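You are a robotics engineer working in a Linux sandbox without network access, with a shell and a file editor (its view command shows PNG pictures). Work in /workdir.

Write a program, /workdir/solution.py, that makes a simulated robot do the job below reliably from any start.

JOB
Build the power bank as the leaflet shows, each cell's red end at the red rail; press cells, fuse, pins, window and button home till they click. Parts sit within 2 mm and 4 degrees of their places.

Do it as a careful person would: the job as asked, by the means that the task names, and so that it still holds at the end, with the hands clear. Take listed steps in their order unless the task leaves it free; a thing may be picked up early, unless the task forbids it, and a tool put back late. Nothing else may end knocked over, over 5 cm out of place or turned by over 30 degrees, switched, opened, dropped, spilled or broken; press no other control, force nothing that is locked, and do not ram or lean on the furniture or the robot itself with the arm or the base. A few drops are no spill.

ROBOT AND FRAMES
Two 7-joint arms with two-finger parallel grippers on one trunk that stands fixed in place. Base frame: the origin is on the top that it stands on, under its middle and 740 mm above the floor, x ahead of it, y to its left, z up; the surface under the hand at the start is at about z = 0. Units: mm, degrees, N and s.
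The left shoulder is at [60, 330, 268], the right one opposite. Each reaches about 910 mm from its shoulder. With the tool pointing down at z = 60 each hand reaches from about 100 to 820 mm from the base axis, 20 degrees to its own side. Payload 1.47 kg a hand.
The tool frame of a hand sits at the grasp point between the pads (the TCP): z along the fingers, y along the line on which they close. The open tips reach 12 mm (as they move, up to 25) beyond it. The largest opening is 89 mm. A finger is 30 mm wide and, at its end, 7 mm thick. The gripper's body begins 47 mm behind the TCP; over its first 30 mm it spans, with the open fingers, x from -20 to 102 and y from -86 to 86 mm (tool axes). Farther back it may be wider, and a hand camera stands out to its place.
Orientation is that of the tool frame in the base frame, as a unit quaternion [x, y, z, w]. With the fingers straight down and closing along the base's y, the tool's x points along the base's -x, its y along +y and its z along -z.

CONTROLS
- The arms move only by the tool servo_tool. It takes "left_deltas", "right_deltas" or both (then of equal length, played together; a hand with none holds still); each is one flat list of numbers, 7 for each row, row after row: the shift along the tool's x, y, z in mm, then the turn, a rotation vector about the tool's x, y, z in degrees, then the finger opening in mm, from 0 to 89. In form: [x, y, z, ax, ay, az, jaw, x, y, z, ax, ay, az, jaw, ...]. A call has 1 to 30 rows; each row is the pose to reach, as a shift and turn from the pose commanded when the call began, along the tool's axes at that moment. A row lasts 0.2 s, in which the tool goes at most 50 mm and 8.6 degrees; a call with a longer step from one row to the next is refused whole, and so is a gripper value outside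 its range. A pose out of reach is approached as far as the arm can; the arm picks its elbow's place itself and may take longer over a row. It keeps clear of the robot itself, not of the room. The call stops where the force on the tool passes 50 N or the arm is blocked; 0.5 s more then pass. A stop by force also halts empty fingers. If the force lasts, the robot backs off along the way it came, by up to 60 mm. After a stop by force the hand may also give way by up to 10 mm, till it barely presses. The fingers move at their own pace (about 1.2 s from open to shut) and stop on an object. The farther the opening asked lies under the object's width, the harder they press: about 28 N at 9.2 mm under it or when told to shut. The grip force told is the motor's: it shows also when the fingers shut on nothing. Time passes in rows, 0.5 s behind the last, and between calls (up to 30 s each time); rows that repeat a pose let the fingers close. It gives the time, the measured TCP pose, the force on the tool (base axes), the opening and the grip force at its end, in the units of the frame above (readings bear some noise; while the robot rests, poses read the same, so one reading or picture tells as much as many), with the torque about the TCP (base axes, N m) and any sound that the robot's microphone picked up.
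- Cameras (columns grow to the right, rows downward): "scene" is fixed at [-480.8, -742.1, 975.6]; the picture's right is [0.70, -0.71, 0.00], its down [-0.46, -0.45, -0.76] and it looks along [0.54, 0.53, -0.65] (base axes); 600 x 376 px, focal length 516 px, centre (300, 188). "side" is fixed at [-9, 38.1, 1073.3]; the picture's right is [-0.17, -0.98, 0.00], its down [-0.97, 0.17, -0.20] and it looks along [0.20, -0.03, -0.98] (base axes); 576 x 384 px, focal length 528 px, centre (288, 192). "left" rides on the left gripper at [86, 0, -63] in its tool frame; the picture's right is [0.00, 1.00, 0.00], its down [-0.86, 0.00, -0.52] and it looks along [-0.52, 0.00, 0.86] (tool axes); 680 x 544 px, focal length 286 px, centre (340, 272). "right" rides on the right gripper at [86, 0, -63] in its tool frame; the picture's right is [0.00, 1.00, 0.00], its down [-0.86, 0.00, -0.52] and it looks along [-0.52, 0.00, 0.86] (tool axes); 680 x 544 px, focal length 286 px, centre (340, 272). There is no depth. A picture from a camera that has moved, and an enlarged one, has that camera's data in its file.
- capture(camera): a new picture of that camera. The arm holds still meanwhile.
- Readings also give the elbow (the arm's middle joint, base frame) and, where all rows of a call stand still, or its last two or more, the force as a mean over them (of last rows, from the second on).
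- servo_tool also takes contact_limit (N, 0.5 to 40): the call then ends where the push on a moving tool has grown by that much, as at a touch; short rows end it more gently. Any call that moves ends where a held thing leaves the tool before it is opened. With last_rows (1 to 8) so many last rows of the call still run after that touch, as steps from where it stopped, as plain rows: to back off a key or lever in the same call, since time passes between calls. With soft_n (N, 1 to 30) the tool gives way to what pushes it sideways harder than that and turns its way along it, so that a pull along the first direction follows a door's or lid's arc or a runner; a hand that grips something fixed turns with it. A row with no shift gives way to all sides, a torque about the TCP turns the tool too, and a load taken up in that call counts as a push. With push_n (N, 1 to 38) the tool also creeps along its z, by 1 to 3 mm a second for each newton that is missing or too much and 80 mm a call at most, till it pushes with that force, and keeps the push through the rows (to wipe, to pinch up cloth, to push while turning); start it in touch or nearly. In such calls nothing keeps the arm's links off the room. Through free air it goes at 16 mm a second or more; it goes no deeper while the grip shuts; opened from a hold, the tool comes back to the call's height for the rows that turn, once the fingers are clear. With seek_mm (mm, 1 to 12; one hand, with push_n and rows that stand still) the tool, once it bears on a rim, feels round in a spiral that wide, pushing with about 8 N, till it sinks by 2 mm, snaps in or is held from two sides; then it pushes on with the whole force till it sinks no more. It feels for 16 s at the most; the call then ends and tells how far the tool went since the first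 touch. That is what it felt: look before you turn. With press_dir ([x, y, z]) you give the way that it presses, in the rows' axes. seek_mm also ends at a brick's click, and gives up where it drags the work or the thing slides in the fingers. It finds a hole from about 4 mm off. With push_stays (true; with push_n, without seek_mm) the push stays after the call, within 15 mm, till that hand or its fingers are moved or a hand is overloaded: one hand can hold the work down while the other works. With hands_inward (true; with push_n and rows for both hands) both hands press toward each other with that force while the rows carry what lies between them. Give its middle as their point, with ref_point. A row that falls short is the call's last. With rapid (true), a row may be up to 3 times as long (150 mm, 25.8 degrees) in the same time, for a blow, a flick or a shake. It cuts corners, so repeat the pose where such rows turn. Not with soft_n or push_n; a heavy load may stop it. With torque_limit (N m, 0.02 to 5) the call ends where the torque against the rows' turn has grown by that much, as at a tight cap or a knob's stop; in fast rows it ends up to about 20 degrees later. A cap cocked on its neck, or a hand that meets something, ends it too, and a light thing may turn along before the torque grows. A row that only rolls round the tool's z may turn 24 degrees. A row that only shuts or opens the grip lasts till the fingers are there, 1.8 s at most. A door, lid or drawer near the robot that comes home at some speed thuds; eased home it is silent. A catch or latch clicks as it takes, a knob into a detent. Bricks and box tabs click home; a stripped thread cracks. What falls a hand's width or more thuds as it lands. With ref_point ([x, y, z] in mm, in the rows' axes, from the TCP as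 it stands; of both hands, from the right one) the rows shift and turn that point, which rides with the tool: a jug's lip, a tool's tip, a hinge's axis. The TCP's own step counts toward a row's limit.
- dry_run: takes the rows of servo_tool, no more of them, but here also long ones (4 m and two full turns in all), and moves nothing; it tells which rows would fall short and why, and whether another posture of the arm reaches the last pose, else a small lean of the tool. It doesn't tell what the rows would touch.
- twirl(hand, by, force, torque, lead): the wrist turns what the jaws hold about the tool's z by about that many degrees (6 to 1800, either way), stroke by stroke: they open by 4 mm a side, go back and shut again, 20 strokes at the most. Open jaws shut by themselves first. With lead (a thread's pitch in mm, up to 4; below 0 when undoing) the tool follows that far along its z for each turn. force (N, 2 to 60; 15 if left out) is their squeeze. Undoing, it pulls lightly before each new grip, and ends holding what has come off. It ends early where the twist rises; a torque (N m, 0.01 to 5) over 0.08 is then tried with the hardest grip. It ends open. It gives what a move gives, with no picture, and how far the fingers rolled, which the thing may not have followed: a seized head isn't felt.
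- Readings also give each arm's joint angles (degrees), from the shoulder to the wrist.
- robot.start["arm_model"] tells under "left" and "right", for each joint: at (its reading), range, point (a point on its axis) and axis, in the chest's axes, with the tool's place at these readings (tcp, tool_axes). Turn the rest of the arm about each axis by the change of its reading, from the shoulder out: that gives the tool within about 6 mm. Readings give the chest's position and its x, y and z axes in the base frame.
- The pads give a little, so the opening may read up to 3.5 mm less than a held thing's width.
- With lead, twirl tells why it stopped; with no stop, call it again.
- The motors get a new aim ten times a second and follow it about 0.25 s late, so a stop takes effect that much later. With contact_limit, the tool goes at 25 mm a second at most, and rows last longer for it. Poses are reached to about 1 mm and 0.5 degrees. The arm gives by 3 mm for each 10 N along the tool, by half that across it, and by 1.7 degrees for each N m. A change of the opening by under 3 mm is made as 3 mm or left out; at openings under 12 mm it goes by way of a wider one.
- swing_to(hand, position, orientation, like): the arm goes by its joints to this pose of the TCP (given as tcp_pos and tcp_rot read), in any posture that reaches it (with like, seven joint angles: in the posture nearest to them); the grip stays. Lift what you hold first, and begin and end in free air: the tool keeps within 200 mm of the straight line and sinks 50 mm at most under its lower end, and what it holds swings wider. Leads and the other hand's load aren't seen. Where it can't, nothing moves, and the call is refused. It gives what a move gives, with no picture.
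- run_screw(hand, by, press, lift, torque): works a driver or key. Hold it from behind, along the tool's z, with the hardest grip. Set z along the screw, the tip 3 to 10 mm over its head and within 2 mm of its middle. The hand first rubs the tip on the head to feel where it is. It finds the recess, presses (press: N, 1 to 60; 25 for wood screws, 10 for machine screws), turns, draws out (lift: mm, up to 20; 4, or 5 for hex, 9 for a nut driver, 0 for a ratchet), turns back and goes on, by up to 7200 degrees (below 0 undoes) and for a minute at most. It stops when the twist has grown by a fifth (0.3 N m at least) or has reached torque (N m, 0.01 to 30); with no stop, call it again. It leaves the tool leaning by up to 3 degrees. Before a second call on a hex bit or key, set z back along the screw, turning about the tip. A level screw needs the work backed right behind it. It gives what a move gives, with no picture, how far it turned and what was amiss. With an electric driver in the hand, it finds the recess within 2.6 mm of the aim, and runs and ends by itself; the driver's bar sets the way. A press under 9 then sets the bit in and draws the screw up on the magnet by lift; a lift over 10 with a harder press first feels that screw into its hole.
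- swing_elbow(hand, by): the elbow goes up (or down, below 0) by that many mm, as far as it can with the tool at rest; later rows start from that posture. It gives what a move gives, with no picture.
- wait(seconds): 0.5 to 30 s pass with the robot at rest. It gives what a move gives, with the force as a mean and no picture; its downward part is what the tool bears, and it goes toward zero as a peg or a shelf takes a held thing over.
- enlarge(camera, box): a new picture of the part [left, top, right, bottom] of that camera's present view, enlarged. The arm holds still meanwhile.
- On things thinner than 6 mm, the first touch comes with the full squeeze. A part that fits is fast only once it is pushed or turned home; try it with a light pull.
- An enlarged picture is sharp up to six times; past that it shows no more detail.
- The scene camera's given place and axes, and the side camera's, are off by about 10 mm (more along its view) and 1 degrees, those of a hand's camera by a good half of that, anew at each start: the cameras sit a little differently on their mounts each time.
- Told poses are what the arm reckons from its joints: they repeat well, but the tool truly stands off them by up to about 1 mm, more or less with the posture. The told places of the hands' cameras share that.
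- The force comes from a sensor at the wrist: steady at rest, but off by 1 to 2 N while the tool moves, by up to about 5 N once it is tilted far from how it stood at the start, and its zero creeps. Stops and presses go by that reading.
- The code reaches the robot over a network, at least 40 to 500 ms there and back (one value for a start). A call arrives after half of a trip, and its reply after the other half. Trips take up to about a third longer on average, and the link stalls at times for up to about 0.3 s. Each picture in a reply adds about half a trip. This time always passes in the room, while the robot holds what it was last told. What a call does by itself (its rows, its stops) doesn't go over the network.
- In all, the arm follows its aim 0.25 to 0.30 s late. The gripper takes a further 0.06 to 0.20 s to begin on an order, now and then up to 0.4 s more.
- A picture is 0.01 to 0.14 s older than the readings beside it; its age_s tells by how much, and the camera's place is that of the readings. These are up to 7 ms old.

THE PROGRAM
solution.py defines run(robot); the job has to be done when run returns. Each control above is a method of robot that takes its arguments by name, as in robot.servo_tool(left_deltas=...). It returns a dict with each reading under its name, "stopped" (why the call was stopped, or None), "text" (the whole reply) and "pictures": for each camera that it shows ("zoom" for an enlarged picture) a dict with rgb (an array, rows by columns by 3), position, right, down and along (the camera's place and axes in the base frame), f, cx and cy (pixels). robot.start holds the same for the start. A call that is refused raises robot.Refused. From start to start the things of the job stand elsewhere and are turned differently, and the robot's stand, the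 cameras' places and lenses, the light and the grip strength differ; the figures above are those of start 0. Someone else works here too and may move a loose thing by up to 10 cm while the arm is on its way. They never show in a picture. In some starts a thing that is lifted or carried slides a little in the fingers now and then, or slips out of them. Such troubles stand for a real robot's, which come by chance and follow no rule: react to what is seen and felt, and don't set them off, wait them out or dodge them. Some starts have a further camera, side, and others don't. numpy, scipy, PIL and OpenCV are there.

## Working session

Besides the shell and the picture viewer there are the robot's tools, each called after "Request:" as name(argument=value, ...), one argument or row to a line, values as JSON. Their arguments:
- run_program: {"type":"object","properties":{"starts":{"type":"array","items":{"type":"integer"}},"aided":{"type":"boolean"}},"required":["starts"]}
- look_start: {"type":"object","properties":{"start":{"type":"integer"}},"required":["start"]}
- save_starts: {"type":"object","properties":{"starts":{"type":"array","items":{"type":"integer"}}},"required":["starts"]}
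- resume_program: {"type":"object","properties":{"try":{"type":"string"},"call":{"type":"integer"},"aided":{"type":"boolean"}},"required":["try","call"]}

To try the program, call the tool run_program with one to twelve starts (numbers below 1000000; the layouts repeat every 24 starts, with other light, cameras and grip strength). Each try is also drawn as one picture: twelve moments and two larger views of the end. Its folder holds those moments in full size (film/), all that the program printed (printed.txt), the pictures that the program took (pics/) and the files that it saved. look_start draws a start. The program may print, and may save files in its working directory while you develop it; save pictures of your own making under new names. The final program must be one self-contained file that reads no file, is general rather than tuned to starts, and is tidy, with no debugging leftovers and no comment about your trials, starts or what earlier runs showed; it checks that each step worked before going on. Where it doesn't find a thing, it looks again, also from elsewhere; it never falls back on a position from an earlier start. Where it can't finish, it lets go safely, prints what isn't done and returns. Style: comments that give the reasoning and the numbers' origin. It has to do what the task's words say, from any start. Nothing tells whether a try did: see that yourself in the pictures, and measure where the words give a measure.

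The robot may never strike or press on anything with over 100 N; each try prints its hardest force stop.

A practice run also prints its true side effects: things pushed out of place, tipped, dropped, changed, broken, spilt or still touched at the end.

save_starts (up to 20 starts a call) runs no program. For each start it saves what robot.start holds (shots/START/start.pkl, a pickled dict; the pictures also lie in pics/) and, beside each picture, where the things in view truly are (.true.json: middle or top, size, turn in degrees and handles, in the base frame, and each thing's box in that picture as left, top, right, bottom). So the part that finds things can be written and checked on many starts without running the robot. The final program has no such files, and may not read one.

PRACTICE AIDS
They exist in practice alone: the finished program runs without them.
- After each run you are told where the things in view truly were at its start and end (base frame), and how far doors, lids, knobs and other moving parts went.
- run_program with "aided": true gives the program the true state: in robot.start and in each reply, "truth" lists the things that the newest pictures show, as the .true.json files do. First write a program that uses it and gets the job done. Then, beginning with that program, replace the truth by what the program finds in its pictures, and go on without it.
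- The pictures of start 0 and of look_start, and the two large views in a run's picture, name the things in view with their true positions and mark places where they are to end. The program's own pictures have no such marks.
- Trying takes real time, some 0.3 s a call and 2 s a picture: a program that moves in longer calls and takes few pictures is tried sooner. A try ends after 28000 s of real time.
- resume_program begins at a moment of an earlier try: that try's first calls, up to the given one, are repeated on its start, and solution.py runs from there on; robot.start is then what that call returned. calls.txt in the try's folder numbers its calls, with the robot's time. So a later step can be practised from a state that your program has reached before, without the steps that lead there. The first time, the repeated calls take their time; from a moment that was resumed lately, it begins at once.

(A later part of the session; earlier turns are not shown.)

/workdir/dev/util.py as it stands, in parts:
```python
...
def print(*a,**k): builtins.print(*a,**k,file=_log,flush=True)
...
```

View /tmp/b.png

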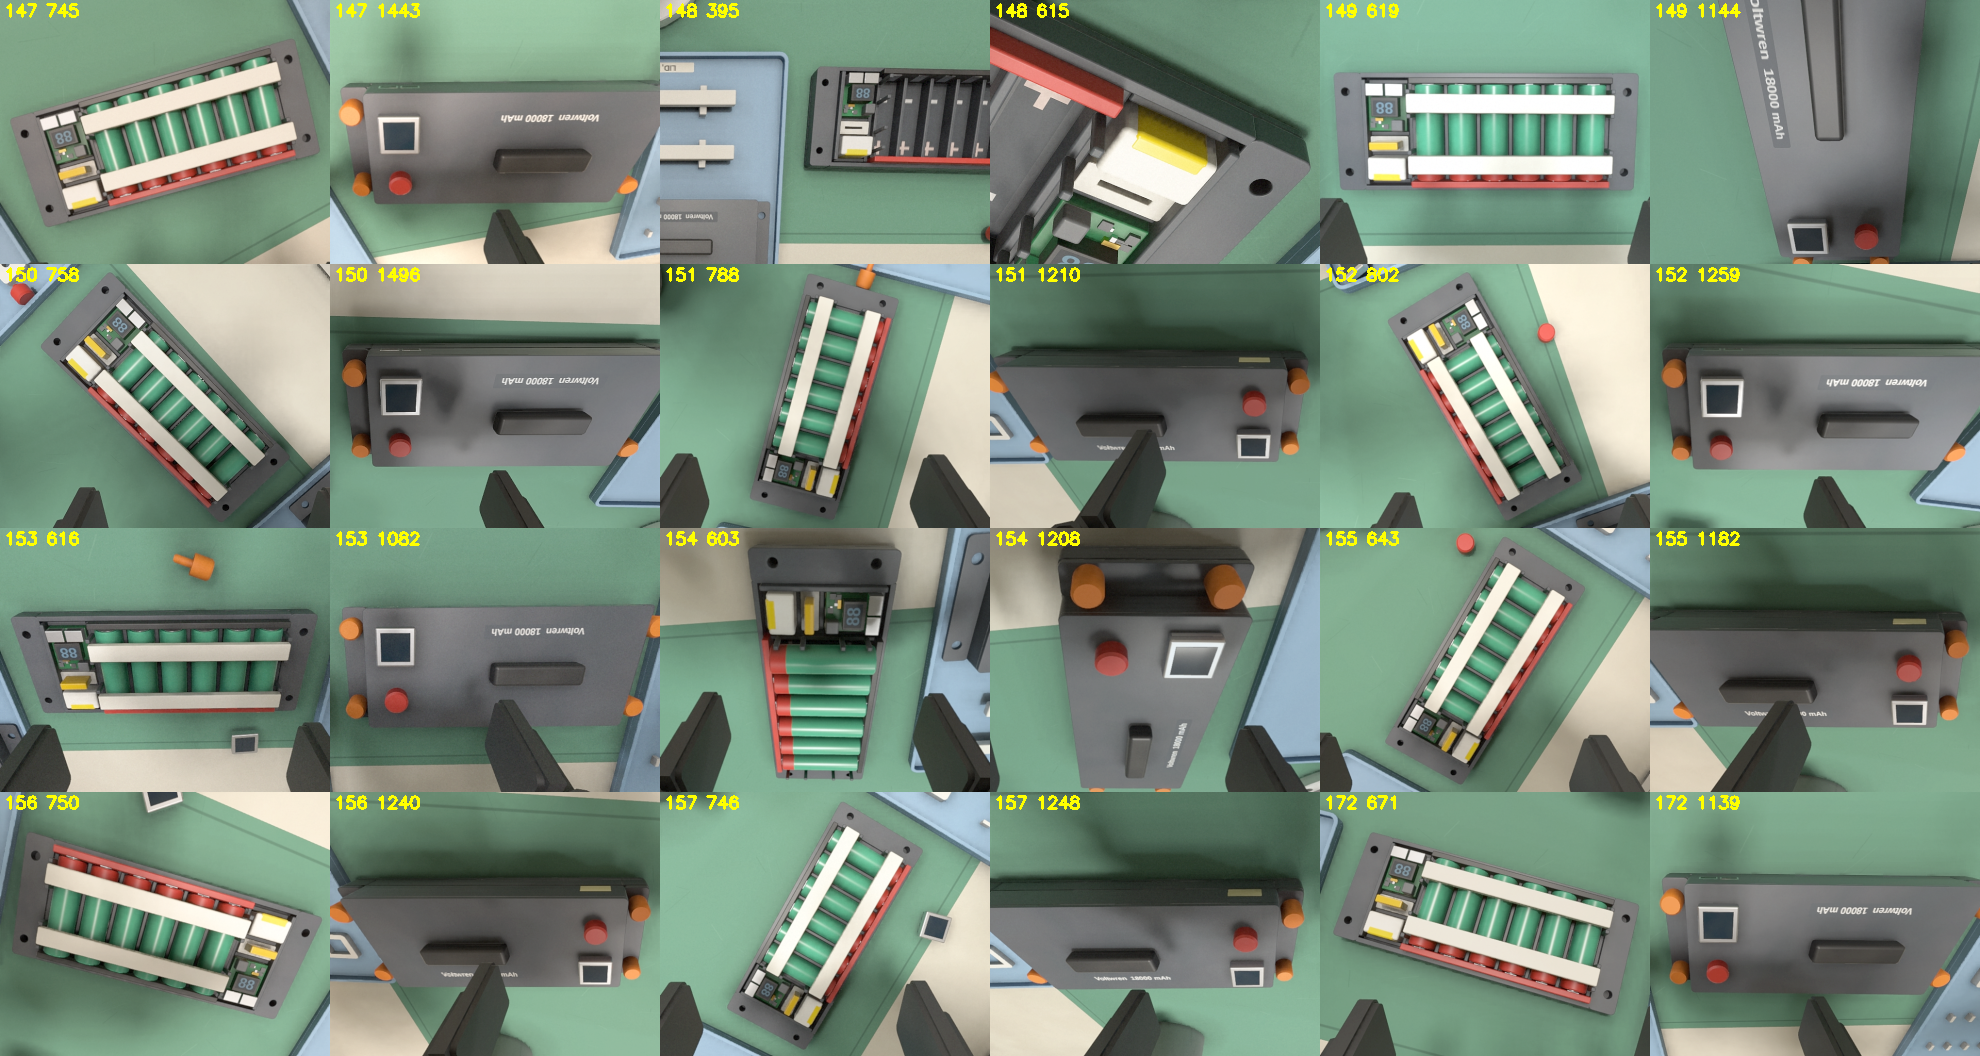

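Request:
run_program(
  starts=[158,159,160,162],
)

```text
start 158: the program ran to its end; ended at 1681 s after 1060 calls; force stops 0; side effects: none; picture: runs/055_start158/film.png
truly, at the start (base frame, mm): power bank case middle [213.0, -70.0, 13.0], turned -90.0 degrees; socket board middle [258.0, 335.0, 8.0], turned 173.0 degrees; torch module middle [168.0, 404.0, 8.0], turned -115.0 degrees; cell pad middle [232.0, -311.0, 14.0], turned -90.0 degrees; cell pad middle [187.0, -312.0, 14.0], turned -90.0 degrees; power bank lid middle [314.0, -311.0, 18.0], turned -90.0 degrees; flat fuse middle [214.0, 136.0, 7.0], turned -60.0 degrees; round cell middle [293.0, 396.0, 9.0], turned -64.0 degrees; round cell middle [224.0, 231.0, 13.0], turned 150.0 degrees; round cell middle [313.0, 203.0, 14.0], turned -90.0 degrees; round cell middle [313.0, 167.0, 14.0], turned -90.0 degrees; round cell middle [313.0, 131.0, 14.0], turned 90.0 degrees; round cell middle [313.0, 95.0, 14.0], turned -90.0 degrees; corner pin middle [198.0, 356.0, 7.0], turned 146.0 degrees; corner pin middle [167.0, 198.0, 11.0], turned 18.0 degrees; corner pin middle [359.0, 323.0, 7.0], turned 86.0 degrees
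truly, at the end (base frame, mm): power bank case middle [212.0, -64.0, 13.0], turned -89.0 degrees; socket board middle [196.0, -132.0, 11.0], turned -89.0 degrees; cell pad middle [231.0, -48.0, 25.0], turned 91.0 degrees; cell pad middle [192.0, -48.0, 24.0], turned -89.0 degrees; power bank lid middle [211.0, -64.0, 26.0], turned -89.0 degrees; flat fuse middle [221.0, -131.0, 14.0], turned -89.0 degrees; round cell middle [210.0, 8.0, 13.0], turned -89.0 degrees; round cell middle [212.0, -103.0, 13.0], turned -89.0 degrees; round cell middle [211.0, -14.0, 13.0], turned -89.0 degrees; round cell middle [212.0, -59.0, 13.0], turned -89.0 degrees; round cell middle [211.0, -36.0, 13.0], turned -89.0 degrees; round cell middle [212.0, -81.0, 12.0], turned -89.0 degrees; corner pin middle [185.0, -161.0, 15.0], turned 104.0 degrees; corner pin middle [241.0, -160.0, 15.0], turned -117.0 degrees; corner pin middle [182.0, 32.0, 17.0], turned 31.0 degrees; corner pin middle [238.0, 33.0, 16.0], turned 100.0 degrees
Fitted: board; 17 to go.
Fitted: torch; 16 to go.
Fitted: fuse; 15 to go.
Fitted: cell; 14 to go.
Fitted: cell; 13 to go.
Fitted: cell; 12 to go.
Fitted: cell; 11 to go.
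Fitted: cell; 10 to go.
Fitted: cell; 9 to go.
Fitted: pad; 8 to go.
Fitted: pad; 7 to go.
Fitted: lid; 6 to go.
Fitted: pin; 5 to go.
Fitted: pin; 4 to go.
Fitted: pin; 3 to go.
Fitted: pin; 2 to go.
Fitted: window; 1 to go.
Fitted: button; 0 to go.

start 159: the program ran to its end; ended at 1857 s after 973 calls; force stops 0; side effects: none; picture: runs/055_start159/film.png
truly, at the start (base frame, mm): power bank case middle [192.0, -61.0, 13.0], turned -42.0 degrees; socket board middle [318.0, 363.0, 8.0], turned -126.0 degrees; torch module middle [388.0, 250.0, 8.0], turned 111.0 degrees; cell pad middle [228.0, -312.0, 14.0], turned -90.0 degrees; cell pad middle [183.0, -312.0, 14.0], turned -90.0 degrees; power bank lid middle [310.0, -312.0, 18.0], turned -90.0 degrees; flat fuse middle [238.0, 150.0, 15.0], turned -90.0 degrees; round cell middle [313.0, 275.0, 14.0], turned -90.0 degrees; round cell middle [313.0, 239.0, 14.0], turned 90.0 degrees; round cell middle [313.0, 203.0, 14.0], turned -90.0 degrees; round cell middle [313.0, 167.0, 14.0], turned -90.0 degrees; round cell middle [313.0, 131.0, 14.0], turned 90.0 degrees; round cell middle [313.0, 95.0, 14.0], turned -90.0 degrees; corner pin middle [249.0, 322.0, 7.0], turned 25.0 degrees; corner pin middle [388.0, 205.0, 7.0], turned -6.0 degrees; corner pin middle [203.0, 263.0, 11.0], turned 50.0 degrees
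truly, at the end (base frame, mm): power bank case middle [269.0, -54.0, 13.0], turned -43.0 degrees; socket board middle [308.0, -113.0, 11.0], turned -43.0 degrees; torch module middle [337.0, -82.0, 11.0], turned -43.0 degrees; cell pad middle [270.0, -29.0, 25.0], turned 137.0 degrees; cell pad middle [244.0, -58.0, 25.0], turned 137.0 degrees; power bank lid middle [269.0, -55.0, 26.0], turned -43.0 degrees; flat fuse middle [324.0, -94.0, 14.0], turned -43.0 degrees; round cell middle [216.0, -6.0, 13.0], turned -43.0 degrees; round cell middle [265.0, -51.0, 13.0], turned -42.0 degrees; round cell middle [249.0, -36.0, 12.0], turned -43.0 degrees; round cell middle [232.0, -21.0, 13.0], turned -42.0 degrees; round cell middle [281.0, -66.0, 12.0], turned -42.0 degrees; round cell middle [298.0, -81.0, 12.0], turned -42.0 degrees; corner pin middle [321.0, -140.0, 16.0], turned -41.0 degrees; corner pin middle [179.0, -10.0, 16.0], turned -30.0 degrees; corner pin middle [359.0, -99.0, 15.0], turned 124.0 degrees
Fitted: board; 17 to go.
Fitted: torch; 16 to go.
Fitted: fuse; 15 to go.
Fitted: cell; 14 to go.
Fitted: cell; 13 to go.
Fitted: cell; 12 to go.
Fitted: cell; 11 to go.
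Fitted: cell; 10 to go.
Fitted: cell; 9 to go.
Fitted: pad; 8 to go.
Fitted: pad; 7 to go.
Fitted: lid; 6 to go.
Fitted: pin; 5 to go.
Fitted: pin; 4 to go.
Fitted: pin; 3 to go.
Fitted: pin; 2 to go.
Fitted: window; 1 to go.
Fitted: button; 0 to go.

start 160: the program ran to its end; ended at 1951 s after 1098 calls; force stops 0; side effects: none; picture: runs/055_start160/film.png
truly, at the start (base frame, mm): power bank case middle [221.0, -75.0, 13.0], turned -89.0 degrees; socket board middle [164.0, 326.0, 8.0], turned -91.0 degrees; torch module middle [153.0, 378.0, 8.0], turned -79.0 degrees; cell pad middle [228.0, -312.0, 14.0], turned -90.0 degrees; cell pad middle [183.0, -312.0, 14.0], turned -90.0 degrees; power bank lid middle [310.0, -312.0, 18.0], turned -90.0 degrees; flat fuse middle [145.0, 42.0, 3.0], turned 70.0 degrees; round cell middle [318.0, 395.0, 9.0], turned 65.0 degrees; round cell middle [313.0, 239.0, 14.0], turned 90.0 degrees; round cell middle [313.0, 203.0, 14.0], turned -90.0 degrees; round cell middle [313.0, 167.0, 14.0], turned -90.0 degrees; round cell middle [313.0, 131.0, 14.0], turned 90.0 degrees; round cell middle [313.0, 95.0, 14.0], turned -90.0 degrees; corner pin middle [377.0, 254.0, 10.0], turned -4.0 degrees; corner pin middle [384.0, 327.0, 7.0], turned 59.0 degrees; corner pin middle [204.0, 261.0, 11.0], turned 121.0 degrees
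truly, at the end (base frame, mm): power bank case middle [218.0, -69.0, 13.0], turned -90.0 degrees; socket board middle [201.0, -137.0, 11.0], turned -90.0 degrees; torch module middle [242.0, -137.0, 11.0], turned -90.0 degrees; cell pad middle [237.0, -53.0, 25.0], turned 90.0 degrees; cell pad middle [198.0, -52.0, 24.0], turned -90.0 degrees; power bank lid middle [217.0, -68.0, 26.0], turned -90.0 degrees; flat fuse middle [225.0, -137.0, 14.0], turned 90.0 degrees; round cell middle [218.0, 3.0, 13.0], turned -90.0 degrees; round cell middle [217.0, -108.0, 12.0], turned -90.0 degrees; round cell middle [218.0, -41.0, 12.0], turned -90.0 degrees; round cell middle [218.0, -19.0, 12.0], turned -90.0 degrees; round cell middle [218.0, -86.0, 13.0], turned -90.0 degrees; round cell middle [218.0, -63.0, 13.0], turned -90.0 degrees; corner pin middle [246.0, 27.0, 16.0], turned 127.0 degrees; corner pin middle [245.0, -166.0, 16.0], turned -104.0 degrees; corner pin middle [190.0, 28.0, 16.0], turned 77.0 degrees
Looking again, as the board is not where it was.
Fitted: board; 17 to go.
Fitted: torch; 16 to go.
Fitted: fuse; 15 to go.
Fitted: cell; 14 to go.
Fitted: cell; 13 to go.
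Fitted: cell; 12 to go.
Fitted: cell; 11 to go.
Fitted: cell; 10 to go.
Fitted: cell; 9 to go.
Fitted: pad; 8 to go.
Fitted: pad; 7 to go.
Fitted: lid; 6 to go.
Fitted: pin; 5 to go.
Fitted: pin; 4 to go.
Fitted: pin; 3 to go.
Fitted: pin; 2 to go.
Fitted: window; 1 to go.
Fitted: button; 0 to go.

start 162: the program ran to its end; ended at 1806 s after 1175 calls; force stops 0; side effects: none; picture: runs/055_start162/film.png
truly, at the start (base frame, mm): power bank case middle [170.0, -85.0, 13.0], turned -7.0 degrees; socket board middle [236.0, 256.0, 12.0], turned -44.0 degrees; torch module middle [187.0, 347.0, 8.0], turned 105.0 degrees; cell pad middle [228.0, -312.0, 14.0], turned -90.0 degrees; cell pad middle [183.0, -312.0, 14.0], turned -90.0 degrees; power bank lid middle [310.0, -312.0, 18.0], turned -90.0 degrees; flat fuse middle [214.0, 135.0, 7.0], turned -101.0 degrees; round cell middle [313.0, 275.0, 14.0], turned -90.0 degrees; round cell middle [323.0, 344.0, 9.0], turned -34.0 degrees; round cell middle [313.0, 203.0, 14.0], turned -90.0 degrees; round cell middle [313.0, 167.0, 14.0], turned -90.0 degrees; round cell middle [313.0, 131.0, 14.0], turned 90.0 degrees; round cell middle [313.0, 95.0, 14.0], turned -90.0 degrees; corner pin middle [127.0, 169.0, 7.0], turned 50.0 degrees; corner pin middle [255.0, 347.0, 7.0], turned 105.0 degrees; corner pin middle [212.0, 275.0, 11.0], turned 91.0 degrees
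truly, at the end (base frame, mm): power bank case middle [240.0, -125.0, 13.0], turned -9.0 degrees; socket board middle [305.0, -153.0, 11.0], turned -9.0 degrees; torch module middle [312.0, -111.0, 11.0], turned -9.0 degrees; cell pad middle [227.0, -103.0, 25.0], turned 171.0 degrees; cell pad middle [222.0, -143.0, 25.0], turned -9.0 degrees; power bank lid middle [241.0, -125.0, 26.0], turned -9.0 degrees; flat fuse middle [309.0, -128.0, 14.0], turned 171.0 degrees; round cell middle [279.0, -131.0, 13.0], turned -9.0 degrees; round cell middle [169.0, -114.0, 13.0], turned -9.0 degrees; round cell middle [257.0, -128.0, 13.0], turned -9.0 degrees; round cell middle [191.0, -118.0, 12.0], turned -9.0 degrees; round cell middle [213.0, -121.0, 13.0], turned -9.0 degrees; round cell middle [235.0, -125.0, 13.0], turned -9.0 degrees; corner pin middle [149.0, -83.0, 16.0], turned -22.0 degrees; corner pin middle [340.0, -113.0, 16.0], turned -1.0 degrees; corner pin middle [331.0, -168.0, 16.0], turned -28.0 degrees
Fitted: board; 17 to go.
Fitted: torch; 16 to go.
Fitted: fuse; 15 to go.
Fitted: cell; 14 to go.
Fitted: cell; 13 to go.
Fitted: cell; 12 to go.
Fitted: cell; 11 to go.
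Looking again, as the cell has slid in the fingers.
Fitted: cell; 10 to go.
Fitted: cell; 9 to go.
Fitted: pad; 8 to go.
Fitted: pad; 7 to go.
Looking again, as the lid has slid in the fingers.
Looking again, as the left hand has lost its part.
Fitted: lid; 6 to go.
Fitted: pin; 5 to go.
Fitted: pin; 4 to go.
Fitted: pin; 3 to go.
Fitted: pin; 2 to go.
Fitted: window; 1 to go.
Fitted: button; 0 to go.
```

```bash
cd /workdir; timeout 40 python3 dev/ends2.py 055; cmp solution.py finals/v4.py && cmp solution.py runs/055_start158/solution.py && echo same; grep -nE "#DEV|open\(|pickle|truth|TAG" solution.py | head
python3 - <<'E'
import numpy as np
D={158:(-89,[(210,8),(212,-103),(211,-14),(212,-59),(211,-36),(212,-81)],[(231,-48),(192,-48)]),
159:(-42.7,[(216,-6),(265,-51),(249,-36),(232,-21),(281,-66),(298,-81)],[(270,-29),(244,-58)]),
160:(-90,[(218,3),(217,-108),(218,-41),(218,-19),(218,-86),(218,-63)],[(237,-53),(198,-52)]),
162:(-9,[(279,-131),(169,-114),(257,-128),(191,-118),(213,-121),(235,-125)],[(227,-103),(222,-143)])}
for s,(a,c,p) in D.items():
    a=np.radians(a); d=(np.array(p)-np.mean(c,0))@np.array([[np.cos(a),-np.sin(a)],[np.sin(a),np.cos(a)]])
    print(s,'pads along',d[:,0].round(1),'across',(abs(d[:,1])-20).round(1))
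E
```

```text
same
158 pads along [0.8 0.2] across [-0.3 -0.7]
159 pads along [-0.2  0.4] across [-0.4 -0.6]
160 pads along [ 0.7 -0.3] across [-0.8 -0.2]
162 pads along [-0.1  1.2] across [0.1 0.2]
```

View /tmp/b.png

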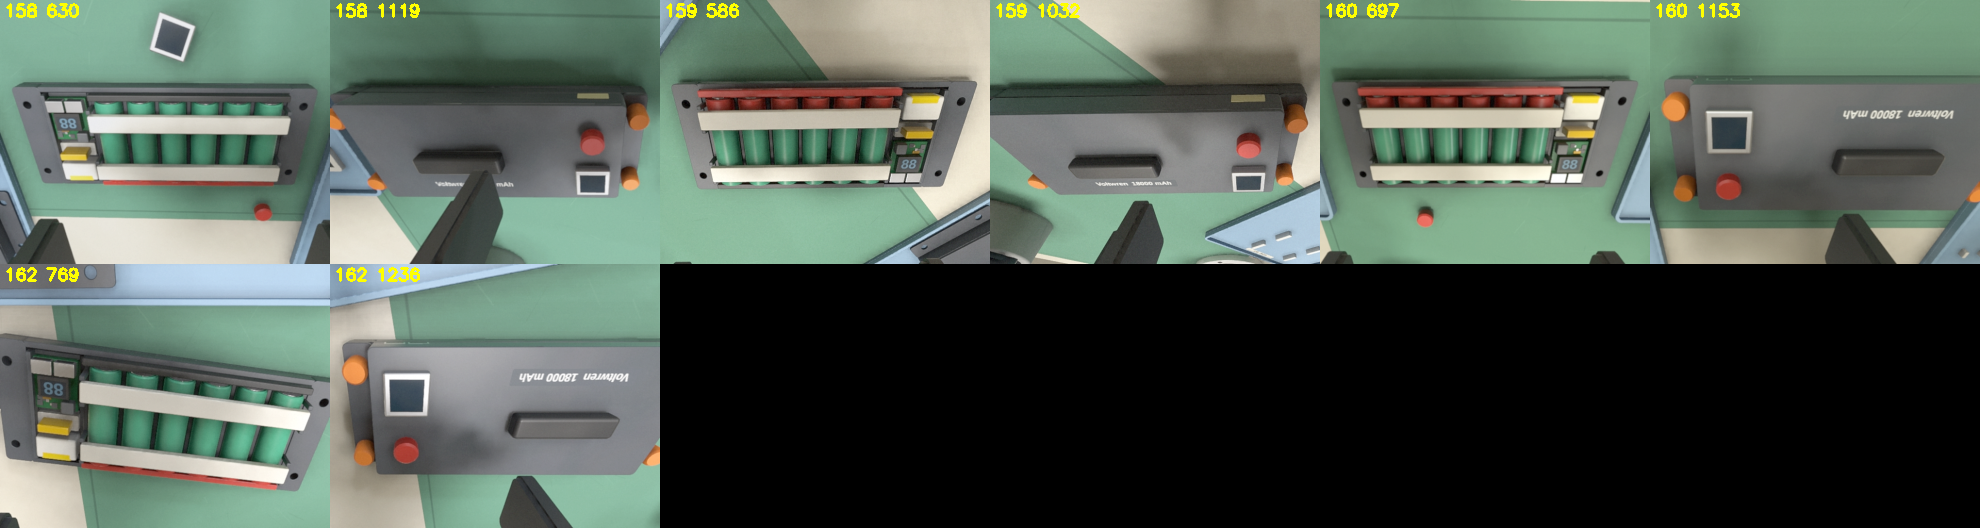

